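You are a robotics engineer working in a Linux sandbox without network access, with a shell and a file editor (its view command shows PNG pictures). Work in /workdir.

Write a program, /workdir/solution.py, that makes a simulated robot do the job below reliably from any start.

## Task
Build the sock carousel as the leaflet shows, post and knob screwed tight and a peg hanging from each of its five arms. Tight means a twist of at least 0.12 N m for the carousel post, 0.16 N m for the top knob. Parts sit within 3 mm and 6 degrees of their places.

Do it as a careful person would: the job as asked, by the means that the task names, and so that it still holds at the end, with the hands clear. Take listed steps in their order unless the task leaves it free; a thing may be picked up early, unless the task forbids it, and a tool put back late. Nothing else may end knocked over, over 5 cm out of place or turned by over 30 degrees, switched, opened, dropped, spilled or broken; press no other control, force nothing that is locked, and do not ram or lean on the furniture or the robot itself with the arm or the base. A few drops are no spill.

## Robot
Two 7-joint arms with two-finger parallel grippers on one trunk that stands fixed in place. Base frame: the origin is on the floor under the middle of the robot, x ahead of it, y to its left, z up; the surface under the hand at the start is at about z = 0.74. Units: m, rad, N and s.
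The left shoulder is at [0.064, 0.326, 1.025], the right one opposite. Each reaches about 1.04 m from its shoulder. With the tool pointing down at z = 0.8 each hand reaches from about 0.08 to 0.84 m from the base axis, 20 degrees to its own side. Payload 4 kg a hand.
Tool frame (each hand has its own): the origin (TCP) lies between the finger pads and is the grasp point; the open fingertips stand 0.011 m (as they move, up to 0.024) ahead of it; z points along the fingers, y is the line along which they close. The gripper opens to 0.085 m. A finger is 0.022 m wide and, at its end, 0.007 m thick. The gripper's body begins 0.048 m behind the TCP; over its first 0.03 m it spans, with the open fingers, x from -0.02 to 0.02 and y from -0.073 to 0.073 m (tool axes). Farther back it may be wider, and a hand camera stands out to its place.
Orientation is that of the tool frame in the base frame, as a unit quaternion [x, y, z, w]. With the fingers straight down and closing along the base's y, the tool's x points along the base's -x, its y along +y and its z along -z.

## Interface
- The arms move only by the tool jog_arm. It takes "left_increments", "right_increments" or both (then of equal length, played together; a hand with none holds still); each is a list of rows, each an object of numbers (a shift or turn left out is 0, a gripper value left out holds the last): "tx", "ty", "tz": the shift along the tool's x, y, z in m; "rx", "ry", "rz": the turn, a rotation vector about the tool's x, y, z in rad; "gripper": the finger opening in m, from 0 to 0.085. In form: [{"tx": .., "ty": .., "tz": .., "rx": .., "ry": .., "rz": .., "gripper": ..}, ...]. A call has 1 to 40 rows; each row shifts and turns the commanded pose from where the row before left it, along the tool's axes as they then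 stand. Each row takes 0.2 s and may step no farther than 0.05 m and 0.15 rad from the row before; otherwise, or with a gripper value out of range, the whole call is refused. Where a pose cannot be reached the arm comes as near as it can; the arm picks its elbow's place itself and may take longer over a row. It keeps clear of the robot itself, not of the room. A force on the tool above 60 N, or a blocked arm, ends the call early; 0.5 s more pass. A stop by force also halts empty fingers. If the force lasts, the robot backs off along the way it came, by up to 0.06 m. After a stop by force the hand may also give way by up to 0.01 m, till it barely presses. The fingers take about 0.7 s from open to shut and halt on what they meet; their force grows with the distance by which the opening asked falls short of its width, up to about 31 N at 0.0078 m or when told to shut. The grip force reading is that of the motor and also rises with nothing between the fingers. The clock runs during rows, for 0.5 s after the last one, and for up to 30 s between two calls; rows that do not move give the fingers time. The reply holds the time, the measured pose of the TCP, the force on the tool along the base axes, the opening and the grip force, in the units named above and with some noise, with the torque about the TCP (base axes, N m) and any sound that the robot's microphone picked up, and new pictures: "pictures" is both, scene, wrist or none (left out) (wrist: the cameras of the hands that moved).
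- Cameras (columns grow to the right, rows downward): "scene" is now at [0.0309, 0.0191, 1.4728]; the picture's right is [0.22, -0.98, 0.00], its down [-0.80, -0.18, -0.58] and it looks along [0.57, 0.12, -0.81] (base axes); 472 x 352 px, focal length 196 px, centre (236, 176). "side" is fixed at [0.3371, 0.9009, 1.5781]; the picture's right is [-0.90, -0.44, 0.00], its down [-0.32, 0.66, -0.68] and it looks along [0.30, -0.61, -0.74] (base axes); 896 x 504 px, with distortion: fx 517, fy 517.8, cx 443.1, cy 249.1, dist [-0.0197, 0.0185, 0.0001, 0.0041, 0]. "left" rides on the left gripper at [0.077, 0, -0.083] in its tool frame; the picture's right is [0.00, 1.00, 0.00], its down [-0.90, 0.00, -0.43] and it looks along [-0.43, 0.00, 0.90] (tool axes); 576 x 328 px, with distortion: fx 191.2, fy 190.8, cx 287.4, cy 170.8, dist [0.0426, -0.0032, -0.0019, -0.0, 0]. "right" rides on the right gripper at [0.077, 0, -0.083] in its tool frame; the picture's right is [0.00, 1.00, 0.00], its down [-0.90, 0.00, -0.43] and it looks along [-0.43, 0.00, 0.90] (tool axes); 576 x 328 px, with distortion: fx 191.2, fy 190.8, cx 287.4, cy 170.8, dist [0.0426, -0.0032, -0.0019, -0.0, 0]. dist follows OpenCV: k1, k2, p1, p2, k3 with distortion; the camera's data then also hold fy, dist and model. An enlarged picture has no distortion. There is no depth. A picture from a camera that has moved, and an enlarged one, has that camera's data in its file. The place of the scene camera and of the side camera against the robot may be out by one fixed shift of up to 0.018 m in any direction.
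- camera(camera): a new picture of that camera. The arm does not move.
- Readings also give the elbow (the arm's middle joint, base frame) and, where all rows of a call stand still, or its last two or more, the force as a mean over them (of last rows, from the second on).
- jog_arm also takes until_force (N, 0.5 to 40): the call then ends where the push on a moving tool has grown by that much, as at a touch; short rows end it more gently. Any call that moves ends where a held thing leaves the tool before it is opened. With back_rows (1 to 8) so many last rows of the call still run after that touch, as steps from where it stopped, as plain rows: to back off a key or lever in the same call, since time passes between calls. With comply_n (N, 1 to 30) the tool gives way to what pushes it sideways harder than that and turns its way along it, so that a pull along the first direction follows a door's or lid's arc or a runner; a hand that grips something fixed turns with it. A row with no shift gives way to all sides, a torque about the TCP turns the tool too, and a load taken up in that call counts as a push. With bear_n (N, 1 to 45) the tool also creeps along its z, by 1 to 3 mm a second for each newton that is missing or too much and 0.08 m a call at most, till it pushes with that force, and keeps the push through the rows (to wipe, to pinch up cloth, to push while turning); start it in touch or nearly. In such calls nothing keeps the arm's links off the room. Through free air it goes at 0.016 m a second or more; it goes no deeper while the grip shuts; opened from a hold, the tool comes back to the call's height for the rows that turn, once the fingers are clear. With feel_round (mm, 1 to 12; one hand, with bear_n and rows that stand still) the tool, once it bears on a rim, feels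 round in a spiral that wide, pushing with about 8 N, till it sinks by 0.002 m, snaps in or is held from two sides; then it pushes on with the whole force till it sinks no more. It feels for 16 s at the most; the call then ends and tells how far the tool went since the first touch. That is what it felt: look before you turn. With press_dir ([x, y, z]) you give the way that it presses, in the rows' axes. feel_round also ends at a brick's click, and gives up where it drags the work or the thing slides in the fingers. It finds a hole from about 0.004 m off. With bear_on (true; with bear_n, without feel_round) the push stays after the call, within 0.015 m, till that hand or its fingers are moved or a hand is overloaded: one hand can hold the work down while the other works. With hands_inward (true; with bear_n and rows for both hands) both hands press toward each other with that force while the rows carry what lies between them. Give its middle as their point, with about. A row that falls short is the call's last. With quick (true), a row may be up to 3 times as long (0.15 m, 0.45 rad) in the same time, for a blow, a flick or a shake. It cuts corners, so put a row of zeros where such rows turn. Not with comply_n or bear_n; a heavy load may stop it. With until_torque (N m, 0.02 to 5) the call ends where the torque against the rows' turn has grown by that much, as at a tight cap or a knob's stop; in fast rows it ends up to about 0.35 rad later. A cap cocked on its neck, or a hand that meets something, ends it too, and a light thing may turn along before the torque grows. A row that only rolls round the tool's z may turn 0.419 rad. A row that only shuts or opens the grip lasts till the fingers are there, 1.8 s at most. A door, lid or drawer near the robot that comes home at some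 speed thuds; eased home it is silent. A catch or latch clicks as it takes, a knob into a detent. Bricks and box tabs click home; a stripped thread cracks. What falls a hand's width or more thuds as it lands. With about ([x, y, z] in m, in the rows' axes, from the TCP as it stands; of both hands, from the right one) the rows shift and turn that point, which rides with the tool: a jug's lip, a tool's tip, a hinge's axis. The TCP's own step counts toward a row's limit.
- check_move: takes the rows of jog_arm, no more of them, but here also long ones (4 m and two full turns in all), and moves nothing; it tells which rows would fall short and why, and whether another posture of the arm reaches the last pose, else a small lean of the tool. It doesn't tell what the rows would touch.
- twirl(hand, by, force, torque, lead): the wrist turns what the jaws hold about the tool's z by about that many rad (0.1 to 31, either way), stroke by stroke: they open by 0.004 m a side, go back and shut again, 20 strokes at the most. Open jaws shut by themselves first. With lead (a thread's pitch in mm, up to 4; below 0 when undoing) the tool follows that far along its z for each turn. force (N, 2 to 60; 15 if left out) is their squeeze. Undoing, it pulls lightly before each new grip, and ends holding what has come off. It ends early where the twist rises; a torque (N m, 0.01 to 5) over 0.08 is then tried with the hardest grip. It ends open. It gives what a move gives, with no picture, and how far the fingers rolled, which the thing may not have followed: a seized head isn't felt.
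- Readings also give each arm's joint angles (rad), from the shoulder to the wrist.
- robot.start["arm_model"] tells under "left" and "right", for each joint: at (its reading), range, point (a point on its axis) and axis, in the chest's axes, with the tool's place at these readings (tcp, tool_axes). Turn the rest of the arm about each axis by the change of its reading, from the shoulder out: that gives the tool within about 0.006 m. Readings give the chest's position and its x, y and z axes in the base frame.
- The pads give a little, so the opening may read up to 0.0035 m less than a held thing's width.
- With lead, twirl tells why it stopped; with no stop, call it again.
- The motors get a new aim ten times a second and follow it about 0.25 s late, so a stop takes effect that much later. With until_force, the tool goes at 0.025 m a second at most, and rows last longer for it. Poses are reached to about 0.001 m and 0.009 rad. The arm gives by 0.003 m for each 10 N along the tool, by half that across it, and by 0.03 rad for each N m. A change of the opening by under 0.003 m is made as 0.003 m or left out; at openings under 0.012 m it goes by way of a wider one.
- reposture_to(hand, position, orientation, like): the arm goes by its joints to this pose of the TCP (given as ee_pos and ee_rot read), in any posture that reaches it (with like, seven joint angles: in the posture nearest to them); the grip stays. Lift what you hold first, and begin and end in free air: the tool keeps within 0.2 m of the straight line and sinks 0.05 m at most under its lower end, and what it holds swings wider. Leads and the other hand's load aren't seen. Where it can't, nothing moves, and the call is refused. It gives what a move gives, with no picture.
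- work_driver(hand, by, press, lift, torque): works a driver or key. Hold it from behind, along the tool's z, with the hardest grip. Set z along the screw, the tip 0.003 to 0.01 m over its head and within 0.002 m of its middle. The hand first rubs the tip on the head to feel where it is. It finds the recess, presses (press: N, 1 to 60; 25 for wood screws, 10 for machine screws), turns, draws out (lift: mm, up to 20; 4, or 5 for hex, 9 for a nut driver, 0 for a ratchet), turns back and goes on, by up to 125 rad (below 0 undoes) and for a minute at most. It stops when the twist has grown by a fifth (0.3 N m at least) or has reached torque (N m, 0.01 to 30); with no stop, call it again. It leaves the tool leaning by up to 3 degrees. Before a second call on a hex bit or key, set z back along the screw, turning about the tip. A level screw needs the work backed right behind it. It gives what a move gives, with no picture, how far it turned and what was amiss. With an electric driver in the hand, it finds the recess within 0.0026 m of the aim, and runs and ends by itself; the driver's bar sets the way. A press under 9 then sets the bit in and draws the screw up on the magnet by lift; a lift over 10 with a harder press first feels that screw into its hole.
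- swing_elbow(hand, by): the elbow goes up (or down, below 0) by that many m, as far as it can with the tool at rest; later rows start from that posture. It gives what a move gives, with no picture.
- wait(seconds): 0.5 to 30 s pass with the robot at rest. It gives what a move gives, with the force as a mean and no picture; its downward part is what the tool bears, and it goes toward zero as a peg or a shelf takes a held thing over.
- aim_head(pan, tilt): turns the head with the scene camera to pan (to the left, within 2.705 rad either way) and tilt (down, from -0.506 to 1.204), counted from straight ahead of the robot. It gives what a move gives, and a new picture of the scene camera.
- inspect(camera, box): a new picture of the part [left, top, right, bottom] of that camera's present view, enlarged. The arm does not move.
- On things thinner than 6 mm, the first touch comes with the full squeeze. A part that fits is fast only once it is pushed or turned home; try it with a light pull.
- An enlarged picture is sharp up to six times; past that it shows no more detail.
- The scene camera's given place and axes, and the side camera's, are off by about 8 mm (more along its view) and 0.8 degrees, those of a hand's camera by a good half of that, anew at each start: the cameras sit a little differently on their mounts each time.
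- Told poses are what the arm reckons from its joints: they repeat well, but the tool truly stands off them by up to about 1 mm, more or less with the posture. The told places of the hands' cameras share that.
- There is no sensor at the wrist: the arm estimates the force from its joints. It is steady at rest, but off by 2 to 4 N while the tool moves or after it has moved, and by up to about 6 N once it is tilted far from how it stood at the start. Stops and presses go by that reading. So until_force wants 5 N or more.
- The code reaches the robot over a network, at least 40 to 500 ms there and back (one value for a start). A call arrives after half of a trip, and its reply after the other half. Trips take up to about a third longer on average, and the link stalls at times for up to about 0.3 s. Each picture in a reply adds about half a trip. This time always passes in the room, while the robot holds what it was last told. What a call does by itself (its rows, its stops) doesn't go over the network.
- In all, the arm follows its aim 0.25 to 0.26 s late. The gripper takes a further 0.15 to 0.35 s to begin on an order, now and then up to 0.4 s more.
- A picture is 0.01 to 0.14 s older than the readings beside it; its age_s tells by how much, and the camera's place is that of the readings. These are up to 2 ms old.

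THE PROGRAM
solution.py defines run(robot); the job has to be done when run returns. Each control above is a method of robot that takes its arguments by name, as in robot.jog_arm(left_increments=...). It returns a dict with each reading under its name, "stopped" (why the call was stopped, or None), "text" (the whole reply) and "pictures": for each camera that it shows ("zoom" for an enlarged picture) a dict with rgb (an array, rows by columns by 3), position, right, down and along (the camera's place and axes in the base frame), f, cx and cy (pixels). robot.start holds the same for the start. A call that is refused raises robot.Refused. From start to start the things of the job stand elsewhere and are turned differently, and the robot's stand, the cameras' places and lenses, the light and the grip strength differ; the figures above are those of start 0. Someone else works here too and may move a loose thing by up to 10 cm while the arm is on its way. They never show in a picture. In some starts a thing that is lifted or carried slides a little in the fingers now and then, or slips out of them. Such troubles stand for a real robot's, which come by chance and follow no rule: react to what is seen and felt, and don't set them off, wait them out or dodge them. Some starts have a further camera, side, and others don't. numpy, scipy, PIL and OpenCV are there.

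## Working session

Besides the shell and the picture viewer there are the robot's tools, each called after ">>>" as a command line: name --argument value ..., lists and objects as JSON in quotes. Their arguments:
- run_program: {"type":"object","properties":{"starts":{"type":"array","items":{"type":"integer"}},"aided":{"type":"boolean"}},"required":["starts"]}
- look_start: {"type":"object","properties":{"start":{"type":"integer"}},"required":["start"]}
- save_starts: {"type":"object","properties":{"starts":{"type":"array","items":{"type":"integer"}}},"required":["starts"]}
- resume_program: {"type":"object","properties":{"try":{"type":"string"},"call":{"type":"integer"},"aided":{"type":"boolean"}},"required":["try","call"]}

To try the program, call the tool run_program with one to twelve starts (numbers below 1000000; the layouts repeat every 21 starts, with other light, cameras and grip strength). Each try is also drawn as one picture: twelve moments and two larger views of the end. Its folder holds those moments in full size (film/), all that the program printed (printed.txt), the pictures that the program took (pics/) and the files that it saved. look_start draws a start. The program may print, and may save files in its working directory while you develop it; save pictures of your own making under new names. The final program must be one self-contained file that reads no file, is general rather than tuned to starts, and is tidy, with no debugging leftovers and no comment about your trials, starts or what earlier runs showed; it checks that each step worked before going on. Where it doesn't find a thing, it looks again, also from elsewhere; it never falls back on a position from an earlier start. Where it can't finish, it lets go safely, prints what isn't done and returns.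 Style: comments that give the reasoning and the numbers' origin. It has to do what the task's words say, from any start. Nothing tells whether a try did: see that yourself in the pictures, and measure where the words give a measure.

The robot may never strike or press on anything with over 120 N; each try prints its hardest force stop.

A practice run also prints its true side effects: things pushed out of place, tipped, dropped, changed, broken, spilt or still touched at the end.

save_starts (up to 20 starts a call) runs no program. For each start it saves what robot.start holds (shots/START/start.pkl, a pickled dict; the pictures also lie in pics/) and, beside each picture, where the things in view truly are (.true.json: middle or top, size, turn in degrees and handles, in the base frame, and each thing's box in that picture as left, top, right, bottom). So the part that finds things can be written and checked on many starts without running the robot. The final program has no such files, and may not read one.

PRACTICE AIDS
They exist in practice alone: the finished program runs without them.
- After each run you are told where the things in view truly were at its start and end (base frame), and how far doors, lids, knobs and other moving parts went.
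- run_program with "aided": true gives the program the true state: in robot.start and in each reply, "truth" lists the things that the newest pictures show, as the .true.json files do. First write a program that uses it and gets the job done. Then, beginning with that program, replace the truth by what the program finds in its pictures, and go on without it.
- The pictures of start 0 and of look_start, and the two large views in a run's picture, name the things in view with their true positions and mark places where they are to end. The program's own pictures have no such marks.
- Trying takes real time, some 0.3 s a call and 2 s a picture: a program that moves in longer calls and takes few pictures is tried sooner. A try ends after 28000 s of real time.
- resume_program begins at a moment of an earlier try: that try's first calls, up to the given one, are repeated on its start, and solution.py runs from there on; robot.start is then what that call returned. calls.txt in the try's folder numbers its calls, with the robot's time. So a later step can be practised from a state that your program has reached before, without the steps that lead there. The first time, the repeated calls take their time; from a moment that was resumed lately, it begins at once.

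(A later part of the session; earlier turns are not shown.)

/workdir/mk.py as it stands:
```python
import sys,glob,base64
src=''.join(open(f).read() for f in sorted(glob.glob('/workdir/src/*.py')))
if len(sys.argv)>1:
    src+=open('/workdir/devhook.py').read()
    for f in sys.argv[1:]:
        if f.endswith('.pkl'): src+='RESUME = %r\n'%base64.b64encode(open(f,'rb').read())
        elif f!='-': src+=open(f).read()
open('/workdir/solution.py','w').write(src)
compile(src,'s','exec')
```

View /workdir/v/a.png

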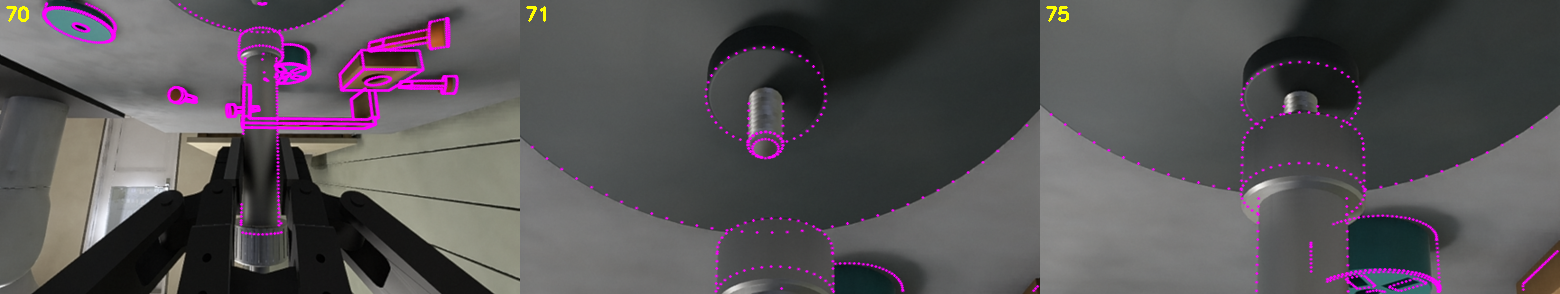

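View /workdir/v/a.png

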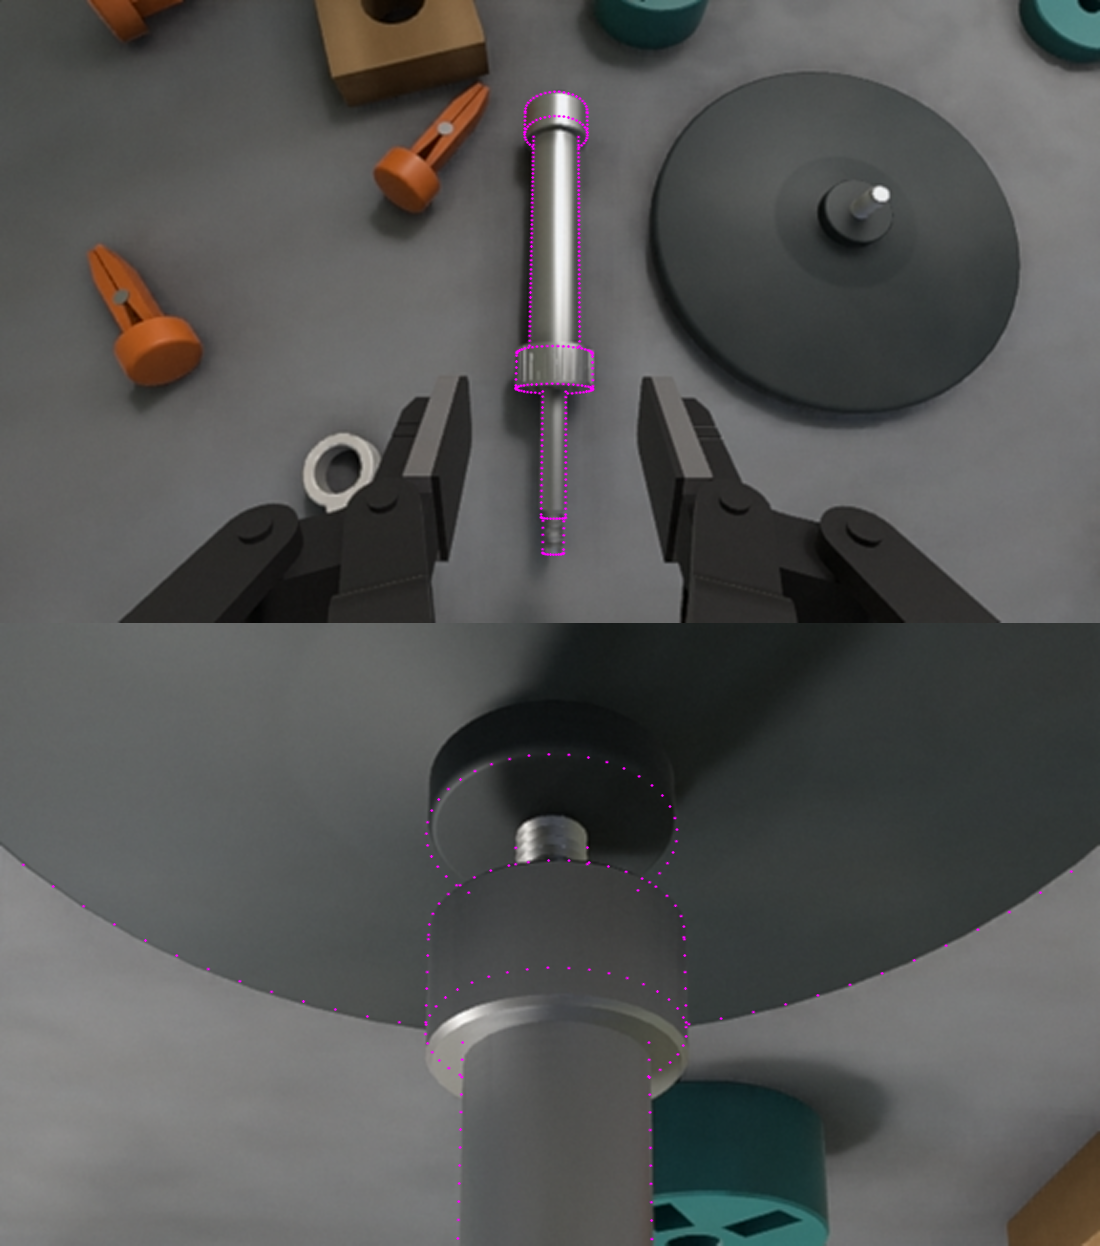

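```bash
cd /workdir && sed -i 's/t.get("turn_deg", t.get("yaw_deg"))/t["yaw"], t["tilt"]/' devhook.py && python3 mk.py ex/r3.py runs/011_start2/c0074.pkl
```

```text
(no output)
```

>>> resume_program --try "011_start2" --call 74 --aided true

```text
start 2: the program ran to its end; ended at 284 s after 19 calls; force stops 0; side effects: none; picture: runs/012_start2/film.png
truly, at the start (base frame, m): iron foot middle [0.511, 0.019, 0.761], turned 92.0 degrees; carousel hub middle [0.546, -0.124, 0.752], turned 118.0 degrees; carousel arm middle [0.588, 0.189, 0.747], turned 33.0 degrees; hanging peg middle [0.665, -0.07, 0.749], turned 133.0 degrees; carousel arm middle [0.736, 0.106, 0.747], turned -89.0 degrees; hanging peg middle [0.774, -0.189, 0.749], turned 117.0 degrees; carousel arm middle [0.411, 0.161, 0.747], turned -144.0 degrees; hanging peg middle [0.807, -0.029, 0.749], turned -154.0 degrees; carousel arm middle [0.628, 0.353, 0.759], turned 102.0 degrees; hanging peg middle [0.485, -0.338, 0.749], turned -110.0 degrees; carousel arm middle [0.668, 0.361, 0.759], turned 102.0 degrees; hanging peg middle [0.382, -0.261, 0.749], turned -167.0 degrees; locking disc middle [0.34, -0.056, 0.745], turned -7.0 degrees; carousel post middle [0.64, 0.022, 0.755], turned -107.0 degrees; top knob middle [0.712, 0.233, 0.752], turned -179.0 degrees; peg rack middle [0.6, -0.255, 0.771], turned -90.0 degrees
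truly, at the end (base frame, m): iron foot middle [0.511, 0.019, 0.761], turned 92.0 degrees; carousel hub middle [0.546, -0.124, 0.752], turned 118.0 degrees; carousel arm middle [0.588, 0.189, 0.747], turned 33.0 degrees; hanging peg middle [0.665, -0.07, 0.749], turned 133.0 degrees; carousel arm middle [0.736, 0.106, 0.747], turned -89.0 degrees; hanging peg middle [0.774, -0.189, 0.749], turned 117.0 degrees; carousel arm middle [0.405, 0.16, 0.747], turned -141.0 degrees; hanging peg middle [0.807, -0.029, 0.749], turned -154.0 degrees; carousel arm middle [0.628, 0.353, 0.759], turned 102.0 degrees; hanging peg middle [0.485, -0.338, 0.749], turned -110.0 degrees; carousel arm middle [0.668, 0.361, 0.759], turned 102.0 degrees; hanging peg middle [0.382, -0.261, 0.749], turned -167.0 degrees; locking disc middle [0.34, -0.056, 0.745], turned -7.0 degrees; carousel post middle [0.459, 0.131, 0.758], turned 172.0 degrees; top knob middle [0.712, 0.233, 0.752], turned -179.0 degrees; holder block middle [0.67, -0.14, 0.751], turned -90.0 degrees
```

>>> resume_program --try "011_start2" --call 60 --aided true

```text
start 2: the program ran to its end; ended at 248 s after 34 calls; force stops 0; side effects: sd post is still touched; picture: runs/013_start2/film.png
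truly, at the start (base frame, m): iron foot middle [0.511, 0.019, 0.761], turned 92.0 degrees; carousel hub middle [0.546, -0.124, 0.752], turned 118.0 degrees; carousel arm middle [0.588, 0.189, 0.747], turned 33.0 degrees; hanging peg middle [0.665, -0.07, 0.749], turned 133.0 degrees; carousel arm middle [0.736, 0.106, 0.747], turned -89.0 degrees; hanging peg middle [0.774, -0.189, 0.749], turned 117.0 degrees; carousel arm middle [0.411, 0.161, 0.747], turned -144.0 degrees; hanging peg middle [0.807, -0.029, 0.749], turned -154.0 degrees; carousel arm middle [0.628, 0.353, 0.759], turned 102.0 degrees; hanging peg middle [0.485, -0.338, 0.749], turned -110.0 degrees; carousel arm middle [0.668, 0.361, 0.759], turned 102.0 degrees; hanging peg middle [0.382, -0.261, 0.749], turned -167.0 degrees; locking disc middle [0.34, -0.056, 0.745], turned -7.0 degrees; carousel post middle [0.64, 0.022, 0.755], turned -107.0 degrees; top knob middle [0.712, 0.233, 0.752], turned -179.0 degrees; peg rack middle [0.6, -0.255, 0.771], turned -90.0 degrees
truly, at the end (base frame, m): iron foot middle [0.511, 0.019, 0.761], turned 92.0 degrees; carousel hub middle [0.546, -0.124, 0.752], turned 118.0 degrees; carousel arm middle [0.588, 0.189, 0.747], turned 33.0 degrees; hanging peg middle [0.665, -0.07, 0.749], turned 133.0 degrees; carousel arm middle [0.736, 0.106, 0.747], turned -89.0 degrees; hanging peg middle [0.774, -0.189, 0.749], turned 117.0 degrees; carousel arm middle [0.411, 0.161, 0.747], turned -144.0 degrees; hanging peg middle [0.807, -0.029, 0.749], turned -154.0 degrees; carousel arm middle [0.628, 0.353, 0.759], turned 102.0 degrees; hanging peg middle [0.485, -0.338, 0.749], turned -110.0 degrees; carousel arm middle [0.668, 0.361, 0.759], turned 102.0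 degrees; hanging peg middle [0.382, -0.261, 0.749], turned -167.0 degrees; locking disc middle [0.34, -0.056, 0.745], turned -7.0 degrees; carousel post middle [0.511, 0.019, 0.865], turned 125.0 degrees; top knob middle [0.712, 0.233, 0.752], turned -179.0 degrees; holder block middle [0.67, -0.14, 0.751], turned -90.0 degrees
```

>>> resume_program --try "013_start2" --call 93 --aided true

```text
start 2: the program ran to its end; ended at 280 s after 10 calls; force stops 0; side effects: none; picture: runs/014_start2/film.png
truly, at the start (base frame, m): iron foot middle [0.511, 0.019, 0.761], turned 92.0 degrees; carousel hub middle [0.546, -0.124, 0.752], turned 118.0 degrees; carousel arm middle [0.588, 0.189, 0.747], turned 33.0 degrees; hanging peg middle [0.665, -0.07, 0.749], turned 133.0 degrees; carousel arm middle [0.736, 0.106, 0.747], turned -89.0 degrees; hanging peg middle [0.774, -0.189, 0.749], turned 117.0 degrees; carousel arm middle [0.411, 0.161, 0.747], turned -144.0 degrees; hanging peg middle [0.807, -0.029, 0.749], turned -154.0 degrees; carousel arm middle [0.628, 0.353, 0.759], turned 102.0 degrees; hanging peg middle [0.485, -0.338, 0.749], turned -110.0 degrees; carousel arm middle [0.668, 0.361, 0.759], turned 102.0 degrees; hanging peg middle [0.382, -0.261, 0.749], turned -167.0 degrees; locking disc middle [0.34, -0.056, 0.745], turned -7.0 degrees; carousel post middle [0.64, 0.022, 0.755], turned -107.0 degrees; top knob middle [0.712, 0.233, 0.752], turned -179.0 degrees; peg rack middle [0.6, -0.255, 0.771], turned -90.0 degrees
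truly, at the end (base frame, m): iron foot middle [0.511, 0.019, 0.761], turned 92.0 degrees; carousel hub middle [0.546, -0.124, 0.752], turned 118.0 degrees; carousel arm middle [0.552, 0.246, 0.755], turned 56.0 degrees; hanging peg middle [0.665, -0.07, 0.749], turned 133.0 degrees; carousel arm middle [0.736, 0.106, 0.747], turned -89.0 degrees; hanging peg middle [0.774, -0.189, 0.749], turned 117.0 degrees; carousel arm middle [0.411, 0.161, 0.747], turned -144.0 degrees; hanging peg middle [0.807, -0.029, 0.749], turned -154.0 degrees; carousel arm middle [0.628, 0.353, 0.759], turned 102.0 degrees; hanging peg middle [0.485, -0.338, 0.749], turned -110.0 degrees; carousel arm middle [0.668, 0.362, 0.759], turned 102.0 degrees; hanging peg middle [0.382, -0.261, 0.749], turned -167.0 degrees; locking disc middle [0.34, -0.056, 0.745], turned -7.0 degrees; carousel post middle [0.57, 0.114, 0.76], turned -54.0 degrees; top knob middle [0.712, 0.233, 0.752], turned -179.0 degrees; holder block middle [0.67, -0.14, 0.751], turned -90.0 degrees
```

```bash
cd /workdir && cut -c1-1500 runs/014_start2/log.txt
```

```text
[ 267.6 #94]    twir r {'by': 6.28, 'force': 20, 'lead': 1.5, 'torque': 0.2} [0.5116, 0.018, 0.9184]  F [0.9, -0.3, 3.1] Tz 0.01 w 0.0 fingers rolled: 1.571 | strokes: 2 | stopped: the grip shut on nothing
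[ 267.6 #95] truth [('iron foot', [0.511, 0.019, 0.761], 92.0, 0), ('carousel post', [0.57, 0.114, 0.76], -54.0, 99)]
[ 267.6 #95] CHECKPOINT 
[ 270.6 #96]    twir r {'by': 6.28, 'force': 20, 'lead': 1.5, 'torque': 0.2} [0.5116, 0.018, 0.9184]  F [0.8, -0.4, 3.0] Tz 0.01 w 0.0 fingers rolled: 0.0 | strokes: 0 | stopped: the jaws are shut, and hold nothing
[ 270.6 #97] truth [('iron foot', [0.511, 0.019, 0.761], 92.0, 0), ('carousel post', [0.57, 0.114, 0.76], -54.0, 99)]
[ 270.6 #97] CHECKPOINT 
[ 273.6 #98]    twir r {'by': 6.28, 'force': 20, 'lead': 1.5, 'torque': 0.2} [0.5116, 0.018, 0.9184]  F [0.8, -0.3, 3.1] Tz 0.01 w 0.0 fingers rolled: 0.0 | strokes: 0 | stopped: the jaws are shut, and hold nothing
[ 273.6 #99] truth [('iron foot', [0.511, 0.019, 0.761], 92.0, 0), ('carousel post', [0.57, 0.114, 0.76], -54.0, 99)]
[ 273.6 #99] CHECKPOINT 
[ 276.6 #100]    twir r {'by': 6.28, 'force': 20, 'lead': 1.5, 'torque': 0.2} [0.5116, 0.018, 0.9184]  F [0.9, -0.4, 3.2] Tz 0.01 w 0.0 fingers rolled: 0.0 | strokes: 0 | stopped: the jaws are shut, and hold nothing
[ 276.6 #101] truth [('iron foot', [0.511, 0.019, 0.761], 92.0, 0), ('carousel post', [0.57, 0.114, 0.76], -54.0, 99)]
[ 276.6 #101] CHECKPOINT 
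[ 279.5 #102]    twir r {'by': 6.28, 'force': 20, 'lead': 1.5, 'torque': 0.2} [0.5116, 0.018, 0.9184]  F [1.0, -0.4, 3.1] Tz 0.02 w 0.0 fingers rolled: 0.0 | strokes: 0 | stopped: the jaws are shut, and hold nothing
[ 279.5 #103] truth [('iron foot', [0.511, 0.019, 0.761], 92.0, 0), ('carousel post', [0.57, 0.114, 0.76], -54.0, 99)]
[ 279.5 #103] CHECKPOINT 
[ 279.5 #103] {'stopped': 'the jaws are shut, and hold nothing', 'text': 'time_s: 279.5\nleft_ee_pos: [0.4396, 0.4196, 1.1197]\nleft_ee_rot: [1.0, -0.002, 0.001, -0.002]\nleft_wrist_force: [-0.3, 0.0, 0.1]\nleft_mean force: [-0.29, 0.08, 0.14]\nleft_wrist_torque: [-0.08, 0.0, 0.13]\nleft_width: 0.03\nleft_gripper_force: 0.0\nleft_joint angles: [-1.075, 0.433, -1.319, 1.396, 0.424, 1.625, -0.192]\nleft_elbow: [0.1322, 0.4849, 1.409]\nright_ee_pos: [0.5116, 0.018, 0.9184]\nright_ee_rot: [0.965, 0.264, 0.001, -0.003]\nright_wrist_force: [1.0, -0.4, 3.1]\nright_mean force: [0.93, -0.38, 3.16]\nright_wrist_torque: [0.09, 0.19, 0.02]\nright_width: 0.0\nright_gripper_force: 25.1\nright_joint angles: [0.464, 0.75, -0.368, 1.216, 0.26, 1.216, -0.297]\nright_elbow: [0.318, -0.2071, 1.3339]\nchest position: [0.0, -0.0001, 1.0249]\nchest axes: [[1.0, 0.0, 0.0], [0.0, 1.0, 0.0], [0.0, 0.0, 1.0]]\nhead pan, tilt: [0.037, 0.965]\nfingers rolled: 0.0\nstrokes: 0\nstopped: the jaws are shut, and hold nothing', 'time_s': 279.5, 'left_ee_pos': [0.4396, 0.4196, 1.1197], 'left_ee_rot': [1.0, -0.002, 0.001, -0.002], 'left_wrist_force': [-0.3, 0.0, 0.1], 'left_mean force': [-0.29, 0.08, 0.14], 'left_wrist_torque': [-0.08, 0.0, 0.13], 'left_width': 0.03, 'left_gripper_force': 0.0, 'left_joint angles': [-1.075, 0.433, -1.319, 1.396, 0.424, 1.625, -0.192], 'left_elbow': [0.1322, 0.4849, 1.409], 'right_ee_pos': [0.5116, 0.018, 0.9184], 'right_ee_rot':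 [0.965, 0.264, 0.001, -0.003], 'right_wrist_force':
```

View /workdir/runs/014_start2/film.png

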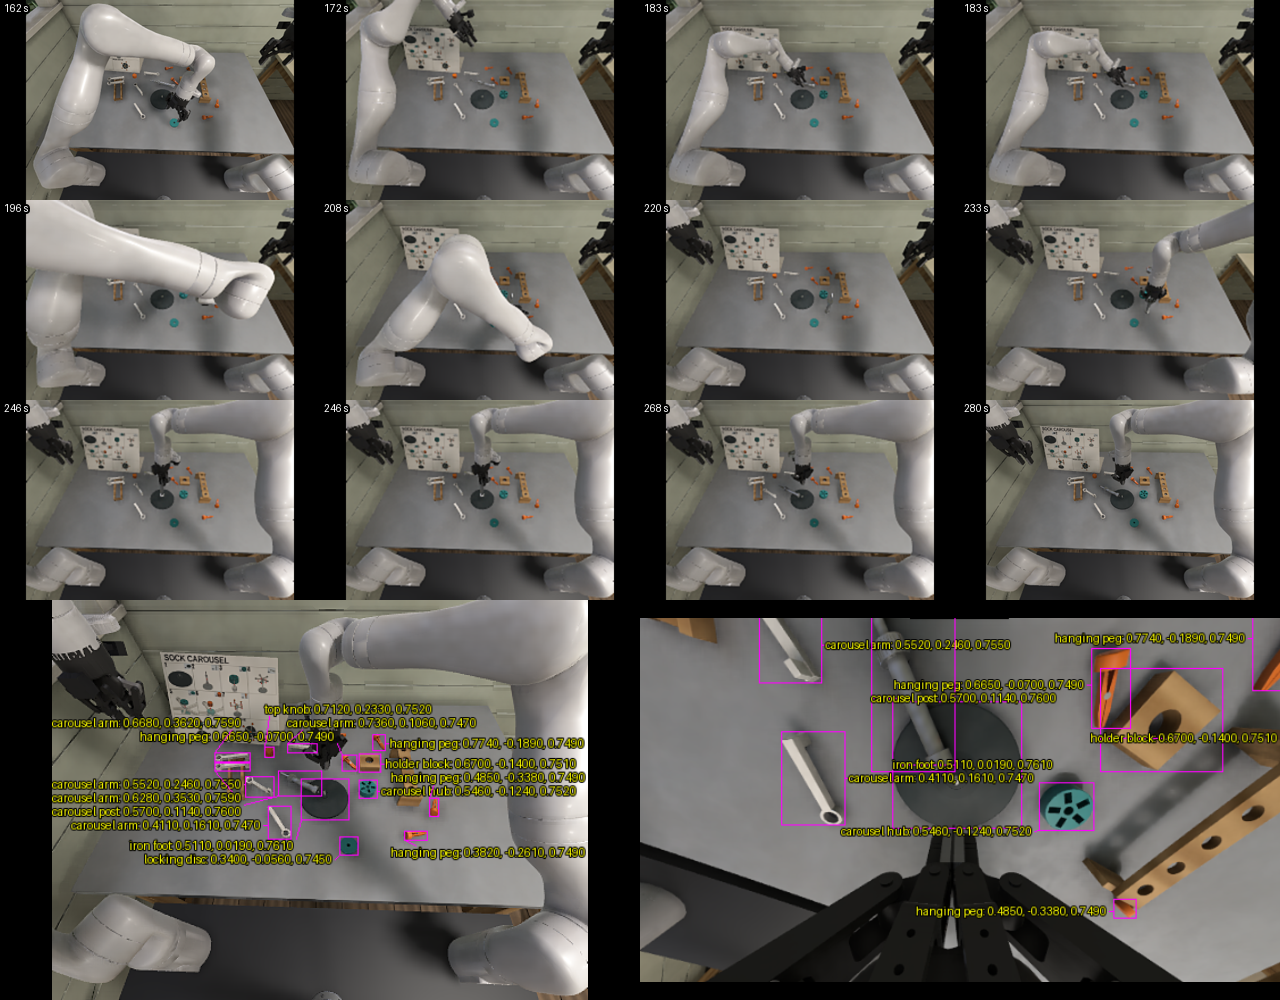

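View /workdir/v/a.png

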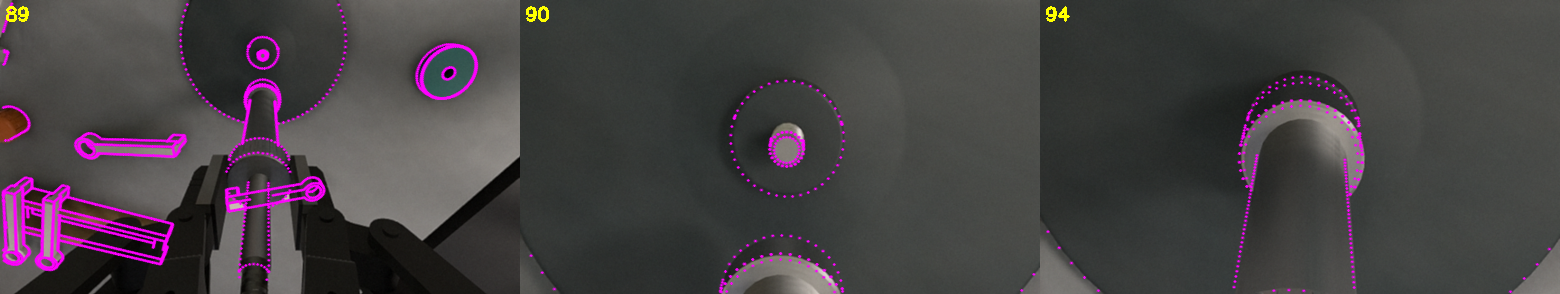

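>>> resume_program --try "013_start2" --call 90 --aided true

```text
start 2: the program ran to its end; ended at 290 s after 12 calls; force stops 0; side effects: none; picture: runs/015_start2/film.png
truly, at the start (base frame, m): iron foot middle [0.511, 0.019, 0.761], turned 92.0 degrees; carousel hub middle [0.546, -0.124, 0.752], turned 118.0 degrees; carousel arm middle [0.588, 0.189, 0.747], turned 33.0 degrees; hanging peg middle [0.665, -0.07, 0.749], turned 133.0 degrees; carousel arm middle [0.736, 0.106, 0.747], turned -89.0 degrees; hanging peg middle [0.774, -0.189, 0.749], turned 117.0 degrees; carousel arm middle [0.411, 0.161, 0.747], turned -144.0 degrees; hanging peg middle [0.807, -0.029, 0.749], turned -154.0 degrees; carousel arm middle [0.628, 0.353, 0.759], turned 102.0 degrees; hanging peg middle [0.485, -0.338, 0.749], turned -110.0 degrees; carousel arm middle [0.668, 0.361, 0.759], turned 102.0 degrees; hanging peg middle [0.382, -0.261, 0.749], turned -167.0 degrees; locking disc middle [0.34, -0.056, 0.745], turned -7.0 degrees; carousel post middle [0.64, 0.022, 0.755], turned -107.0 degrees; top knob middle [0.712, 0.233, 0.752], turned -179.0 degrees; peg rack middle [0.6, -0.255, 0.771], turned -90.0 degrees
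truly, at the end (base frame, m): iron foot middle [0.511, 0.019, 0.761], turned 92.0 degrees; carousel hub middle [0.546, -0.124, 0.752], turned 118.0 degrees; carousel arm middle [0.588, 0.189, 0.747], turned 33.0 degrees; hanging peg middle [0.665, -0.07, 0.749], turned 133.0 degrees; carousel arm middle [0.736, 0.106, 0.747], turned -89.0 degrees; hanging peg middle [0.774, -0.189, 0.749], turned 117.0 degrees; carousel arm middle [0.411, 0.161, 0.747], turned -144.0 degrees; hanging peg middle [0.807, -0.029, 0.749], turned -154.0 degrees; carousel arm middle [0.628, 0.353, 0.759], turned 102.0 degrees; hanging peg middle [0.485, -0.338, 0.749], turned -110.0 degrees; carousel arm middle [0.668, 0.361, 0.759], turned 102.0 degrees; hanging peg middle [0.382, -0.261, 0.749], turned -167.0 degrees; locking disc middle [0.34, -0.056, 0.745], turned -7.0 degrees; carousel post middle [0.629, 0.041, 0.759], turned -102.0 degrees; top knob middle [0.712, 0.233, 0.752], turned -179.0 degrees; holder block middle [0.67, -0.14, 0.751], turned -90.0 degrees
```

```bash
cd /workdir && cut -c1-400 runs/015_start2/log.txt
```

```text
[ 242.7 #91]    jog_ r {} [0.5106, 0.0205, 0.9399]  F [-0.4, 0.9, 0.6] Tz -0.05 w 0.0295 
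[ 243.9 #92]    repo r {} [0.5102, 0.0202, 0.9232] [-0.26  0.36 -0.64] F [-0.2, 0.3, -0.1] Tz -0.07 w 0.0295 
[ 245.9 #93]    jog_ r {'until_force': 7.0} [0.51, 0.0201, 0.9211]  F [1.6, 0.8, 1.6] Tz -0.15 w 0.0295 stopped in row 6 (right hand): TOUCH
[ 245.9 #93] lowered above 14.8 xy [-0.03 -0.21] q7 -1.91 T [0.0, 0.19, -0.15]
[ 263.5 #94]    jog_ r {'bear_n': 10, 'feel_round': 2, 'press_dir': [-0.003476731872040282, 0.0019741443043539073, 0.9999920075129377]} [0.5086, 0.021, 0.9206]  F [2.6, 0.2, 4.5] Tz -0.04 w 0.0295 the right tool went since the first touch: [-0.0015, 0.0006, -0.0004]
[ 263.5 #94] felt above 14.3 xy [-0.5   1.74] q7 -1.91 T [0.18, -0.11, -0.04]
[ 263.5 #95] truth [('iron foot', [0.511, 0.019, 0.761], 92.0, 0), ('carousel post', [0.508, 0.022, 0.874], 125.0, 1)]
[ 266.5 #96]    jog_ r {'bear_n': 6, 'until_torque': 0.3} [0.5077, 0.0212, 0.9207]  F [3.2, 1.1, 4.8] Tz -0.02 w 0.0295 
[ 266.5 #96] turned above 14.4 xy [-2.27  2.17] q7 -2.75 T [-0.26, 0.42, -0.02]
[ 268.9 #97]    jog_ r {'bear_n': 6, 'until_torque': 0.3} [0.5067, 0.02, 0.9208]  F [1.4, 1.5, 0.3] Tz 0.07 w 0.0295 
[ 268.9 #97] turned above 14.5 xy [-4.83  0.71] q7 -3.08 T [-0.1, 0.25, 0.07]
[ 270.1 #98]    jog_ r {'bear_n': 6, 'until_torque': 0.3} [0.5059, 0.0209, 0.9179]  F [2.4, 0.3, -0.6] Tz -0.08 w 0.0295 right hand out of reach, approached as far as the arm can: row 1 (row 1: joint 7 at its end (1 is at the shoulder); short by 0.0 m and 0.07 rad)
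[ 270.1 #98] turned above 11.6 xy [-5.63  0.58] q7 -3.09 T [0.08, 0.33, -0.08]
[ 271.3 #99]    jog_ r {'bear_n': 6, 'until_torque': 0.3} [0.5065, 0.0205, 0.9188]  F [2.0, 0.4, -1.3] Tz -0.05 w 0.0295 right hand out of reach, approached as far as the arm can: row 1 (row 1: joint 7 at its end (1 is at the shoulder); short by 0.0 m and 0.192 rad)
[ 271.3 #99] turned above 12.5 xy [-4.73  1.29] q7 -3.06 T [0.01, 0.32, -0.05]
[ 271.3 #100] truth [('iron foot', [0.511, 0.019, 0.761], 92.0, 0), ('carousel post', [0.511, 0.021, 0.876], 7.0, 7)]
[ 271.3 #100] CHECKPOINT 
[ 289.4 #101]    twir r {'by': 6.28, 'force': 20, 'lead': 1.5, 'torque': 0.2} [0.5067, 0.0203, 0.9158]  F [1.5, 0.2, 2.6] Tz 0.06 w 0.0 fingers rolled: 0.0 | strokes: 0 | stopped: the grip shut on nothing
[ 289.4 #101] twirled above 9.5 xy [-4.07  0.95] q7 -0.01 T [0.02, 0.35, 0.06]
[ 289.4 #102] truth [('iron foot', [0.511, 0.019, 0.761], 92.0, 0), ('carousel post', [0.629, 0.041, 0.759], -102.0, 98)]
```

>>> resume_program --try "013_start2" --call 90 --aided true

```text
start 2: the program ran to its end; ended at 381 s after 105 calls; force stops 0; side effects: sd post is still touched; picture: runs/016_start2/film.png
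truly, at the start (base frame, m): iron foot middle [0.511, 0.019, 0.761], turned 92.0 degrees; carousel hub middle [0.546, -0.124, 0.752], turned 118.0 degrees; carousel arm middle [0.588, 0.189, 0.747], turned 33.0 degrees; hanging peg middle [0.665, -0.07, 0.749], turned 133.0 degrees; carousel arm middle [0.736, 0.106, 0.747], turned -89.0 degrees; hanging peg middle [0.774, -0.189, 0.749], turned 117.0 degrees; carousel arm middle [0.411, 0.161, 0.747], turned -144.0 degrees; hanging peg middle [0.807, -0.029, 0.749], turned -154.0 degrees; carousel arm middle [0.628, 0.353, 0.759], turned 102.0 degrees; hanging peg middle [0.485, -0.338, 0.749], turned -110.0 degrees; carousel arm middle [0.668, 0.361, 0.759], turned 102.0 degrees; hanging peg middle [0.382, -0.261, 0.749], turned -167.0 degrees; locking disc middle [0.34, -0.056, 0.745], turned -7.0 degrees; carousel post middle [0.64, 0.022, 0.755], turned -107.0 degrees; top knob middle [0.712, 0.233, 0.752], turned -179.0 degrees; peg rack middle [0.6, -0.255, 0.771], turned -90.0 degrees
truly, at the end (base frame, m): iron foot middle [0.511, 0.019, 0.761], turned 91.0 degrees; carousel hub middle [0.546, -0.124, 0.752], turned 118.0 degrees; carousel arm middle [0.588, 0.189, 0.747], turned 33.0 degrees; hanging peg middle [0.665, -0.07, 0.749], turned 133.0 degrees; carousel arm middle [0.736, 0.106, 0.747], turned -89.0 degrees; hanging peg middle [0.774, -0.189, 0.749], turned 117.0 degrees; carousel arm middle [0.411, 0.161, 0.747], turned -144.0 degrees; hanging peg middle [0.807, -0.029, 0.749], turned -154.0 degrees; carousel arm middle [0.628, 0.353, 0.759], turned 102.0 degrees; hanging peg middle [0.485, -0.338, 0.749], turned -110.0 degrees; carousel arm middle [0.668, 0.361, 0.759], turned 102.0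 degrees; hanging peg middle [0.382, -0.261, 0.749], turned -167.0 degrees; locking disc middle [0.34, -0.056, 0.745], turned -7.0 degrees; carousel post middle [0.512, 0.022, 0.879], turned 127.0 degrees; top knob middle [0.712, 0.233, 0.752], turned -179.0 degrees; holder block middle [0.67, -0.14, 0.751], turned -90.0 degrees
```

```bash
cd /workdir && grep -E "PECK|foot R|Trace|TROUBLE" runs/016_start2/log.txt | cut -c1-200; sed -n 1,16p runs/016_start2/log.txt | cut -c1-200
```

```text
[ 241.0 #90] foot R [ -0.6   -8.14 999.97] held [ -2.81  -8.29 999.96]
[ 245.8 #94] PECK 0 0 v94 [-0.11 -0.38 14.76] [-0.23 -0.58 14.76] [ 1.7 -0.6  1.2] [[0.51, 0.021, 0.874]]
[ 250.9 #98] PECK -1.6 -1.6 v98 [-2.18 -1.77 14.86] [-2.16 -1.6  14.86] [ 0.5 -1.2  2.3] [[0.508, 0.019, 0.874]]
[ 256.0 #102] PECK -1.6 -0.8 v102 [-1.78 -0.64 14.86] [-1.78 -0.49 14.86] [2.7 1.4 1.1] [[0.508, 0.021, 0.874]]
[ 261.1 #106] PECK -1.6 0 v106 [-1.72 -0.12 14.66] [-1.68  0.11 14.66] [ 2.1 -0.5  2.3] [[0.508, 0.021, 0.874]]
[ 266.0 #110] PECK -1.6 0.8 v110 [-2.16  0.64 14.76] [-2.06  0.7  14.76] [0.6 0.6 1.8] [[0.508, 0.022, 0.874]]
[ 271.0 #114] PECK -1.6 1.6 v114 [-1.65  1.76 14.66] [-1.68  1.91 14.66] [2.2 1.5 1.6] [[0.508, 0.023, 0.874]]
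[ 276.0 #118] PECK -0.8 -1.6 v118 [-0.48 -1.51 14.76] [-0.48 -1.39 14.76] [1.9 0.7 3.1] [[0.509, 0.019, 0.874]]
[ 281.1 #122] PECK -0.8 -0.8 v122 [-1.06 -1.19 14.56] [-0.98 -1.09 14.56] [0.5 0.2 2.2] [[0.509, 0.02, 0.874]]
[ 286.1 #126] PECK -0.8 0 v126 [-0.55  0.2  14.66] [-0.58  0.31 14.66] [1.7 0.9 2.1] [[0.509, 0.022, 0.874]]
[ 291.2 #130] PECK -0.8 0.8 v130 [-0.91  0.4  14.76] [-0.98  0.51 14.76] [1.  1.9 1.7] [[0.509, 0.022, 0.874]]
[ 296.2 #134] PECK -0.8 1.6 v134 [-0.76  1.62 14.66] [-0.78  1.81 14.66] [ 1.1 -0.8  2.2] [[0.509, 0.023, 0.874]]
[ 301.2 #138] PECK 0 -1.6 v138 [-0.07 -1.94 14.56] [-0.21 -1.93 14.56] [ 2.2 -1.6  1.9] [[0.51, 0.019, 0.874]]
[ 306.4 #142] PECK 0 -0.8 v142 [-0.38 -0.74 14.66] [-0.38 -0.59 14.66] [0.5 0.3 1.2] [[0.509, 0.02, 0.874]]
[ 311.5 #146] PECK 0 0 v146 [-0.26 -0.31 14.76] [-0.18 -0.09 14.76] [2.4 1.2 1.1] [[0.51, 0.021, 0.874]]
[ 316.7 #150] PECK 0 0.8 v150 [-0.2   0.7  14.46] [-0.18  0.81 14.46] [3.2 0.1 1.2] [[0.509, 0.022, 0.874]]
[ 321.8 #154] PECK 0 1.6 v154 [-0.36  1.7  14.36] [-0.38  1.91 14.36] [1.7 1.3 1.6] [[0.509, 0.023, 0.874]]
[ 327.9 #158] PECK 0.8 -1.6 v158 [ 1.37 -2.16  5.56] [ 1.32 -1.99  5.56] [2.8 0.3 2.8] [[0.511, 0.019, 0.865]]
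[ 333.9 #162] PECK 0.8 -0.8 v162 [ 1.32 -2.23  5.86] [ 1.33 -2.07  5.86] [ 2.5 -2.7  4.2] [[0.511, 0.019, 0.865]]
[ 340.2 #166] PECK 0.8 0 v166 [ 0.99 -1.98  5.66] [ 0.89 -1.93  5.66] [ 1.2 -1.5 -0.2] [[0.511, 0.019, 0.865]]
[ 345.8 #170] PECK 0.8 0.8 v170 [ 0.52  0.62 14.76] [ 0.52  0.81 14.76] [0.4 0.7 1.7] [[0.51, 0.022, 0.874]]
[ 350.8 #174] PECK 0.8 1.6 v174 [ 0.4   1.47 14.66] [ 0.29  1.47 14.66] [1.8 0.4 1.3] [[0.51, 0.023, 0.874]]
[ 356.5 #178] PECK 1.6 -1.6 v178 [ 1.1  -2.15  5.66] [ 0.99 -2.13  5.66] [0.3 0.5 2.4] [[0.511, 0.019, 0.865]]
[ 362.4 #182] PECK 1.6 -0.8 v182 [ 0.68 -2.17  5.56] [ 0.44 -2.2   5.56] [-1.  -1.9  0.7] [[0.511, 0.019, 0.865]]
[ 368.1 #186] PECK 1.6 0 v186 [ 1.33 -0.25 12.96] [ 1.29 -0.33 12.96] [ 0.4  0.8 -0.4] [[0.511, 0.021, 0.873]]
[ 373.4 #190] PECK 1.6 0.8 v190 [ 1.25  0.54 14.46] [ 1.19  0.57 14.46] [ 0.6  1.9 -0.5] [[0.511, 0.022, 0.874]]
[ 378.5 #194] PECK 1.6 1.6 v194 [ 1.56  1.2  14.26] [ 1.49  1.17 14.26] [ 1.1  1.  -0.4] [[0.511, 0.022, 0.874]]
[ 241.0 #90] foot R [ -0.6   -8.14 999.97] held [ -2.81  -8.29 999.96]
[ 242.7 #91]    jog_ r {} [0.5104, 0.02, 0.9398]  F [0.0, 0.9, 0.5] Tz -0.05 w 0.0295 
[ 243.9 #92]    repo r {} [0.5103, 0.02, 0.9239] [-0.16  0.16  0.06] F [0.0, -0.4, 0.6] Tz -0.11 w 0.0295 
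[ 245.8 #93]    jog_ r {'until_force': 6} [0.5108, 0.0198, 0.9211]  F [1.7, -0.6, 1.2] Tz -0.16 w 0.0295 stopped in row 5 (right hand): TOUCH
[ 245.8 #94] PECK 0 0 v94 [-0.11 -0.38 14.76] [-0.23 -0.58 14.76] [ 1.7 -0.6  1.2] [[0.51, 0.021, 0.874]]
[ 247.9 #95]    jog_ r {'until_force': 12} [0.5105, 0.0198, 0.9257]  F [2.1, 0.5, -2.1] Tz -0.22 w 0.0295 
[ 249.1 #96]    repo r {} [0.509, 0.018, 0.9233] [ 0.14 -0.24 -0.54] F [1.3, 1.1, -0.1] Tz -0.14 w 0.0295 
[ 250.9 #97]    jog_ r {'until_force': 6} [0.5086, 0.0183, 0.9212]  F [0.5, -1.2, 2.3] Tz -0.09 w 0.0295 stopped in row 5 (right hand): TOUCH
[ 250.9 #98] PECK -1.6 -1.6 v98 [-2.18 -1.77 14.86] [-2.16 -1.6  14.86] [ 0.5 -1.2  2.3] [[0.508, 0.019, 0.874]]
[ 253.0 #99]    jog_ r {'until_force': 12} [0.5091, 0.0181, 0.9257]  F [1.9, 0.2, -1.4] Tz -0.09 w 0.0295 
[ 254.1 #100]    repo r {} [0.5087, 0.019, 0.9239] [-0.16 -0.04  0.06] F [1.6, -0.2, 0.0] Tz -0.06 w 0.0295 
[ 256.0 #101]    jog_ r {'until_force': 6} [0.5086, 0.0193, 0.9212]  F [2.7, 1.4, 1.1] Tz -0.03 w 0.0295 stopped in row 5 (right hand): TOUCH
[ 256.0 #102] PECK -1.6 -0.8 v102 [-1.78 -0.64 14.86] [-1.78 -0.49 14.86] [2.7 1.4 1.1] [[0.508, 0.021, 0.874]]
[ 258.1 #103]    jog_ r {'until_force': 12} [0.509, 0.0191, 0.926]  F [1.3, -0.1, -0.6] Tz -0.04 w 0.0295 
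[ 259.2 #104]    repo r {} [0.5088, 0.0201, 0.9232] [-0.06  0.26 -0.64] F [2.7, -0.8, 0.5] Tz -0.03 w 0.0295 
[ 261.1 #105]    jog_ r {'until_force': 6} [0.5087, 0.0199, 0.921]  F [2.1, -0.5, 2.3] Tz 0.02 w 0.0295 stopped in row 5 (right hand): TOUCH
```

View /workdir/v/a.png

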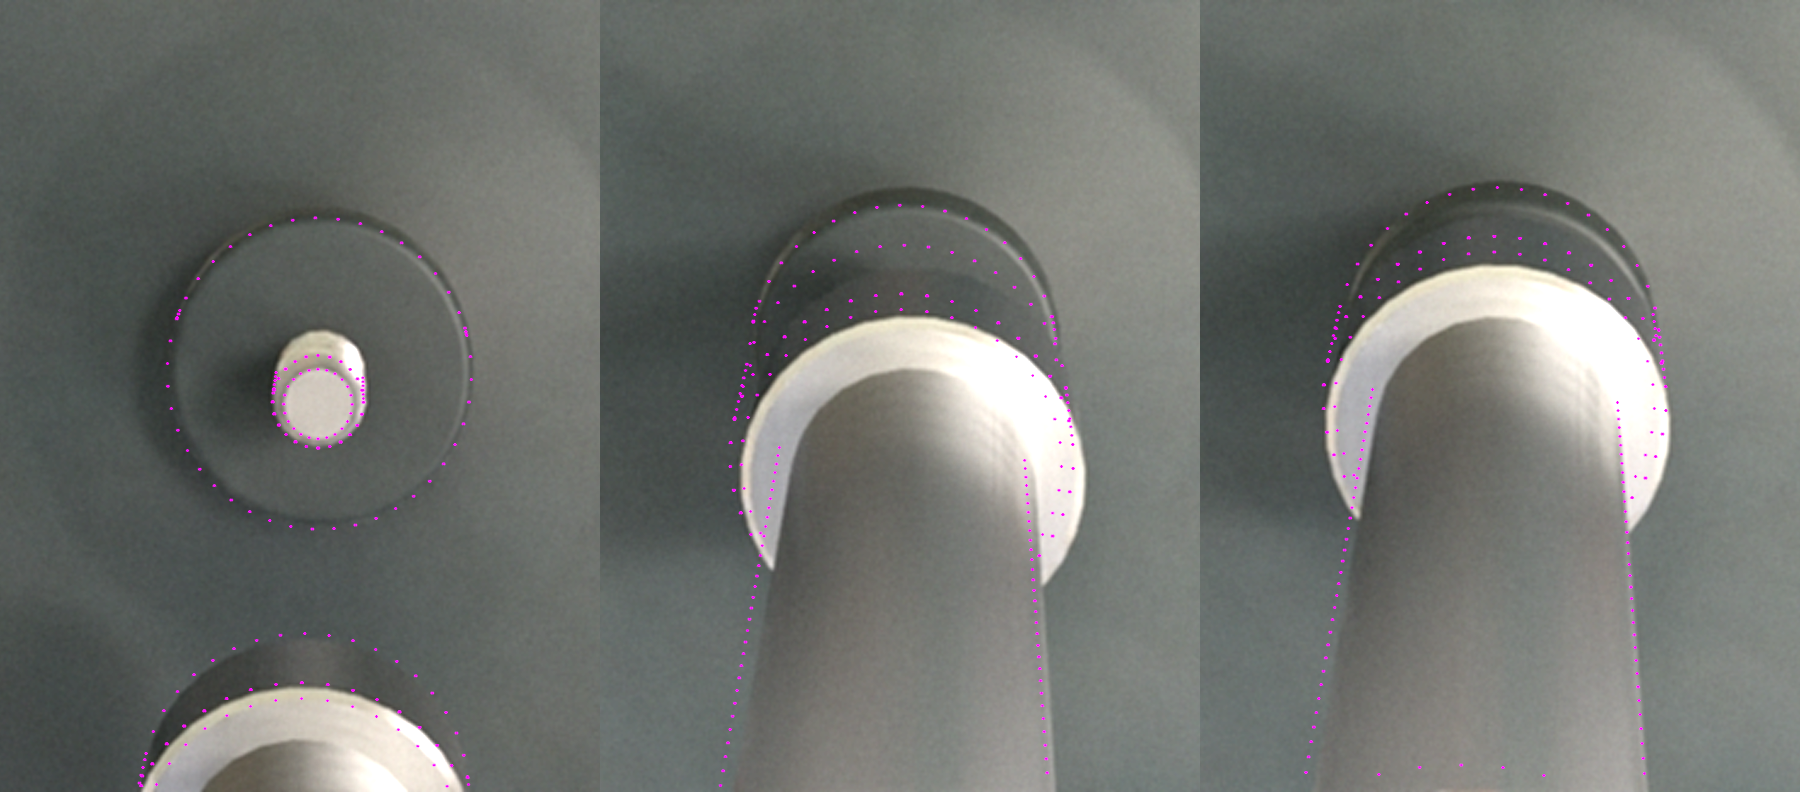

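>>> resume_program --try "013_start2" --call 90 --aided true

```text
start 2: the program ran to its end; ended at 396 s after 14 calls; force stops 0; side effects: none; picture: runs/017_start2/film.png
truly, at the start (base frame, m): iron foot middle [0.511, 0.019, 0.761], turned 92.0 degrees; carousel hub middle [0.546, -0.124, 0.752], turned 118.0 degrees; carousel arm middle [0.588, 0.189, 0.747], turned 33.0 degrees; hanging peg middle [0.665, -0.07, 0.749], turned 133.0 degrees; carousel arm middle [0.736, 0.106, 0.747], turned -89.0 degrees; hanging peg middle [0.774, -0.189, 0.749], turned 117.0 degrees; carousel arm middle [0.411, 0.161, 0.747], turned -144.0 degrees; hanging peg middle [0.807, -0.029, 0.749], turned -154.0 degrees; carousel arm middle [0.628, 0.353, 0.759], turned 102.0 degrees; hanging peg middle [0.485, -0.338, 0.749], turned -110.0 degrees; carousel arm middle [0.668, 0.361, 0.759], turned 102.0 degrees; hanging peg middle [0.382, -0.261, 0.749], turned -167.0 degrees; locking disc middle [0.34, -0.056, 0.745], turned -7.0 degrees; carousel post middle [0.64, 0.022, 0.755], turned -107.0 degrees; top knob middle [0.712, 0.233, 0.752], turned -179.0 degrees; peg rack middle [0.6, -0.255, 0.771], turned -90.0 degrees
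truly, at the end (base frame, m): iron foot middle [0.511, 0.019, 0.761], turned 92.0 degrees; carousel hub middle [0.546, -0.124, 0.752], turned 118.0 degrees; carousel arm middle [0.588, 0.189, 0.747], turned 33.0 degrees; hanging peg middle [0.665, -0.07, 0.749], turned 133.0 degrees; carousel arm middle [0.736, 0.106, 0.747], turned -89.0 degrees; hanging peg middle [0.774, -0.189, 0.749], turned 117.0 degrees; carousel arm middle [0.411, 0.161, 0.747], turned -144.0 degrees; hanging peg middle [0.807, -0.029, 0.749], turned -154.0 degrees; carousel arm middle [0.628, 0.353, 0.759], turned 102.0 degrees; hanging peg middle [0.485, -0.338, 0.749], turned -110.0 degrees; carousel arm middle [0.668, 0.361, 0.759], turned 102.0 degrees; hanging peg middle [0.382, -0.261, 0.749], turned -167.0 degrees; locking disc middle [0.34, -0.056, 0.745], turned -7.0 degrees; carousel post middle [0.511, 0.019, 0.86], turned 128.0 degrees; top knob middle [0.712, 0.233, 0.752], turned -179.0 degrees; holder block middle [0.67, -0.14, 0.751], turned -90.0 degrees
```

```bash
cd /workdir && cut -c1-400 runs/017_start2/log.txt
```

```text
[ 242.4 #91]    repo r {} [0.4951, 0.0459, 0.9386] [-0.07  0.02 -0.24] F [0.2, 0.1, 0.7] Tz -0.03 w 0.0295 
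[ 242.4 #92] fit    v92 post moved [-0.49  0.31  0.29] [0.4  0.62 0.01] support 0.73/306
[ 242.4 #92] search v92 post moved [-1.72  2.09 -3.64] [-0.17  0.04 -0.36] support 0.71/326
[ 242.4 #93] search v93 foot moved [-0.11 -0.36 -1.17] [-0.02 -0.05 -0.  ] support 0.79/138
[ 245.6 #94]    jog_ r {} [0.5105, 0.0198, 0.939]  F [0.1, 1.9, 0.4] Tz -0.06 w 0.0295 
[ 246.8 #95]    repo r {} [0.5101, 0.0194, 0.9217] [-0.12 -0.39 -0.68] F [2.3, 0.2, 1.0] Tz 0.04 w 0.0295 
[ 249.7 #96]    jog_ r {'until_force': 7.0} [0.5115, 0.0181, 0.9122]  F [1.6, -1.3, 1.0] Tz -0.1 w 0.0295 stopped in row 10 (right hand): TOUCH
[ 249.7 #96] lowered above 7.3 xy [ 1.61 -1.98] q7 -1.93 T [-0.2, 0.4, -0.1]
[ 283.1 #97]    twir r {'by': 6.28, 'force': 20, 'lead': 1.5, 'torque': 0.2} [0.5103, 0.0196, 0.9112]  F [1.1, 0.9, 1.1] Tz -0.13 w 0.0449 fingers rolled: 6.283 | strokes: 4
[ 283.1 #97] twirled above 6.3 xy [-0.54 -2.17] q7 -1.63 T [-0.01, 0.24, -0.13]
[ 283.1 #98] truth [('iron foot', [0.511, 0.019, 0.761], 92.0, 0), ('carousel post', [0.511, 0.019, 0.864], 127.0, 0)]
[ 283.1 #98] CHECKPOINT 
[ 317.0 #99]    twir r {'by': 6.28, 'force': 20, 'lead': 1.5, 'torque': 0.2} [0.5107, 0.0198, 0.9105]  F [1.9, 1.1, 1.1] Tz -0.07 w 0.0449 fingers rolled: 6.283 | strokes: 4
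[ 317.0 #99] twirled above 5.7 xy [-0.59 -3.32] q7 -1.62 T [-0.08, 0.34, -0.07]
[ 317.0 #100] truth [('iron foot', [0.511, 0.019, 0.761], 92.0, 0), ('carousel post', [0.511, 0.019, 0.863], 128.0, 0)]
[ 317.0 #100] CHECKPOINT 
[ 352.2 #101]    twir r {'by': 6.28, 'force': 20, 'lead': 1.5, 'torque': 0.2} [0.5108, 0.0198, 0.9092]  F [0.6, 0.9, 2.2] Tz 0.02 w 0.0449 fingers rolled: 6.283 | strokes: 4
[ 352.2 #101] twirled above 4.4 xy [-1.34 -3.15] q7 -1.59 T [-0.02, 0.24, 0.02]
[ 352.2 #102] truth [('iron foot', [0.511, 0.019, 0.761], 92.0, 0), ('carousel post', [0.511, 0.019, 0.861], 129.0, 0)]
[ 352.2 #102] CHECKPOINT 
[ 395.0 #103]    twir r {'by': 6.28, 'force': 20, 'lead': 1.5, 'torque': 0.2} [0.5107, 0.0198, 0.9084]  F [1.1, -0.2, 0.8] Tz -0.11 w 0.0449 fingers rolled: 5.672 | strokes: 5 | stopped: the twist at the wrist rose to the torque asked for
[ 395.0 #103] twirled above 3.6 xy [-0.66 -4.58] q7 -0.69 T [0.17, 0.21, -0.11]
[ 395.0 #104] truth [('iron foot', [0.511, 0.019, 0.761], 92.0, 0), ('carousel post', [0.511, 0.019, 0.86], 128.0, 0)]
[ 395.0 #104] CHECKPOINT 
```

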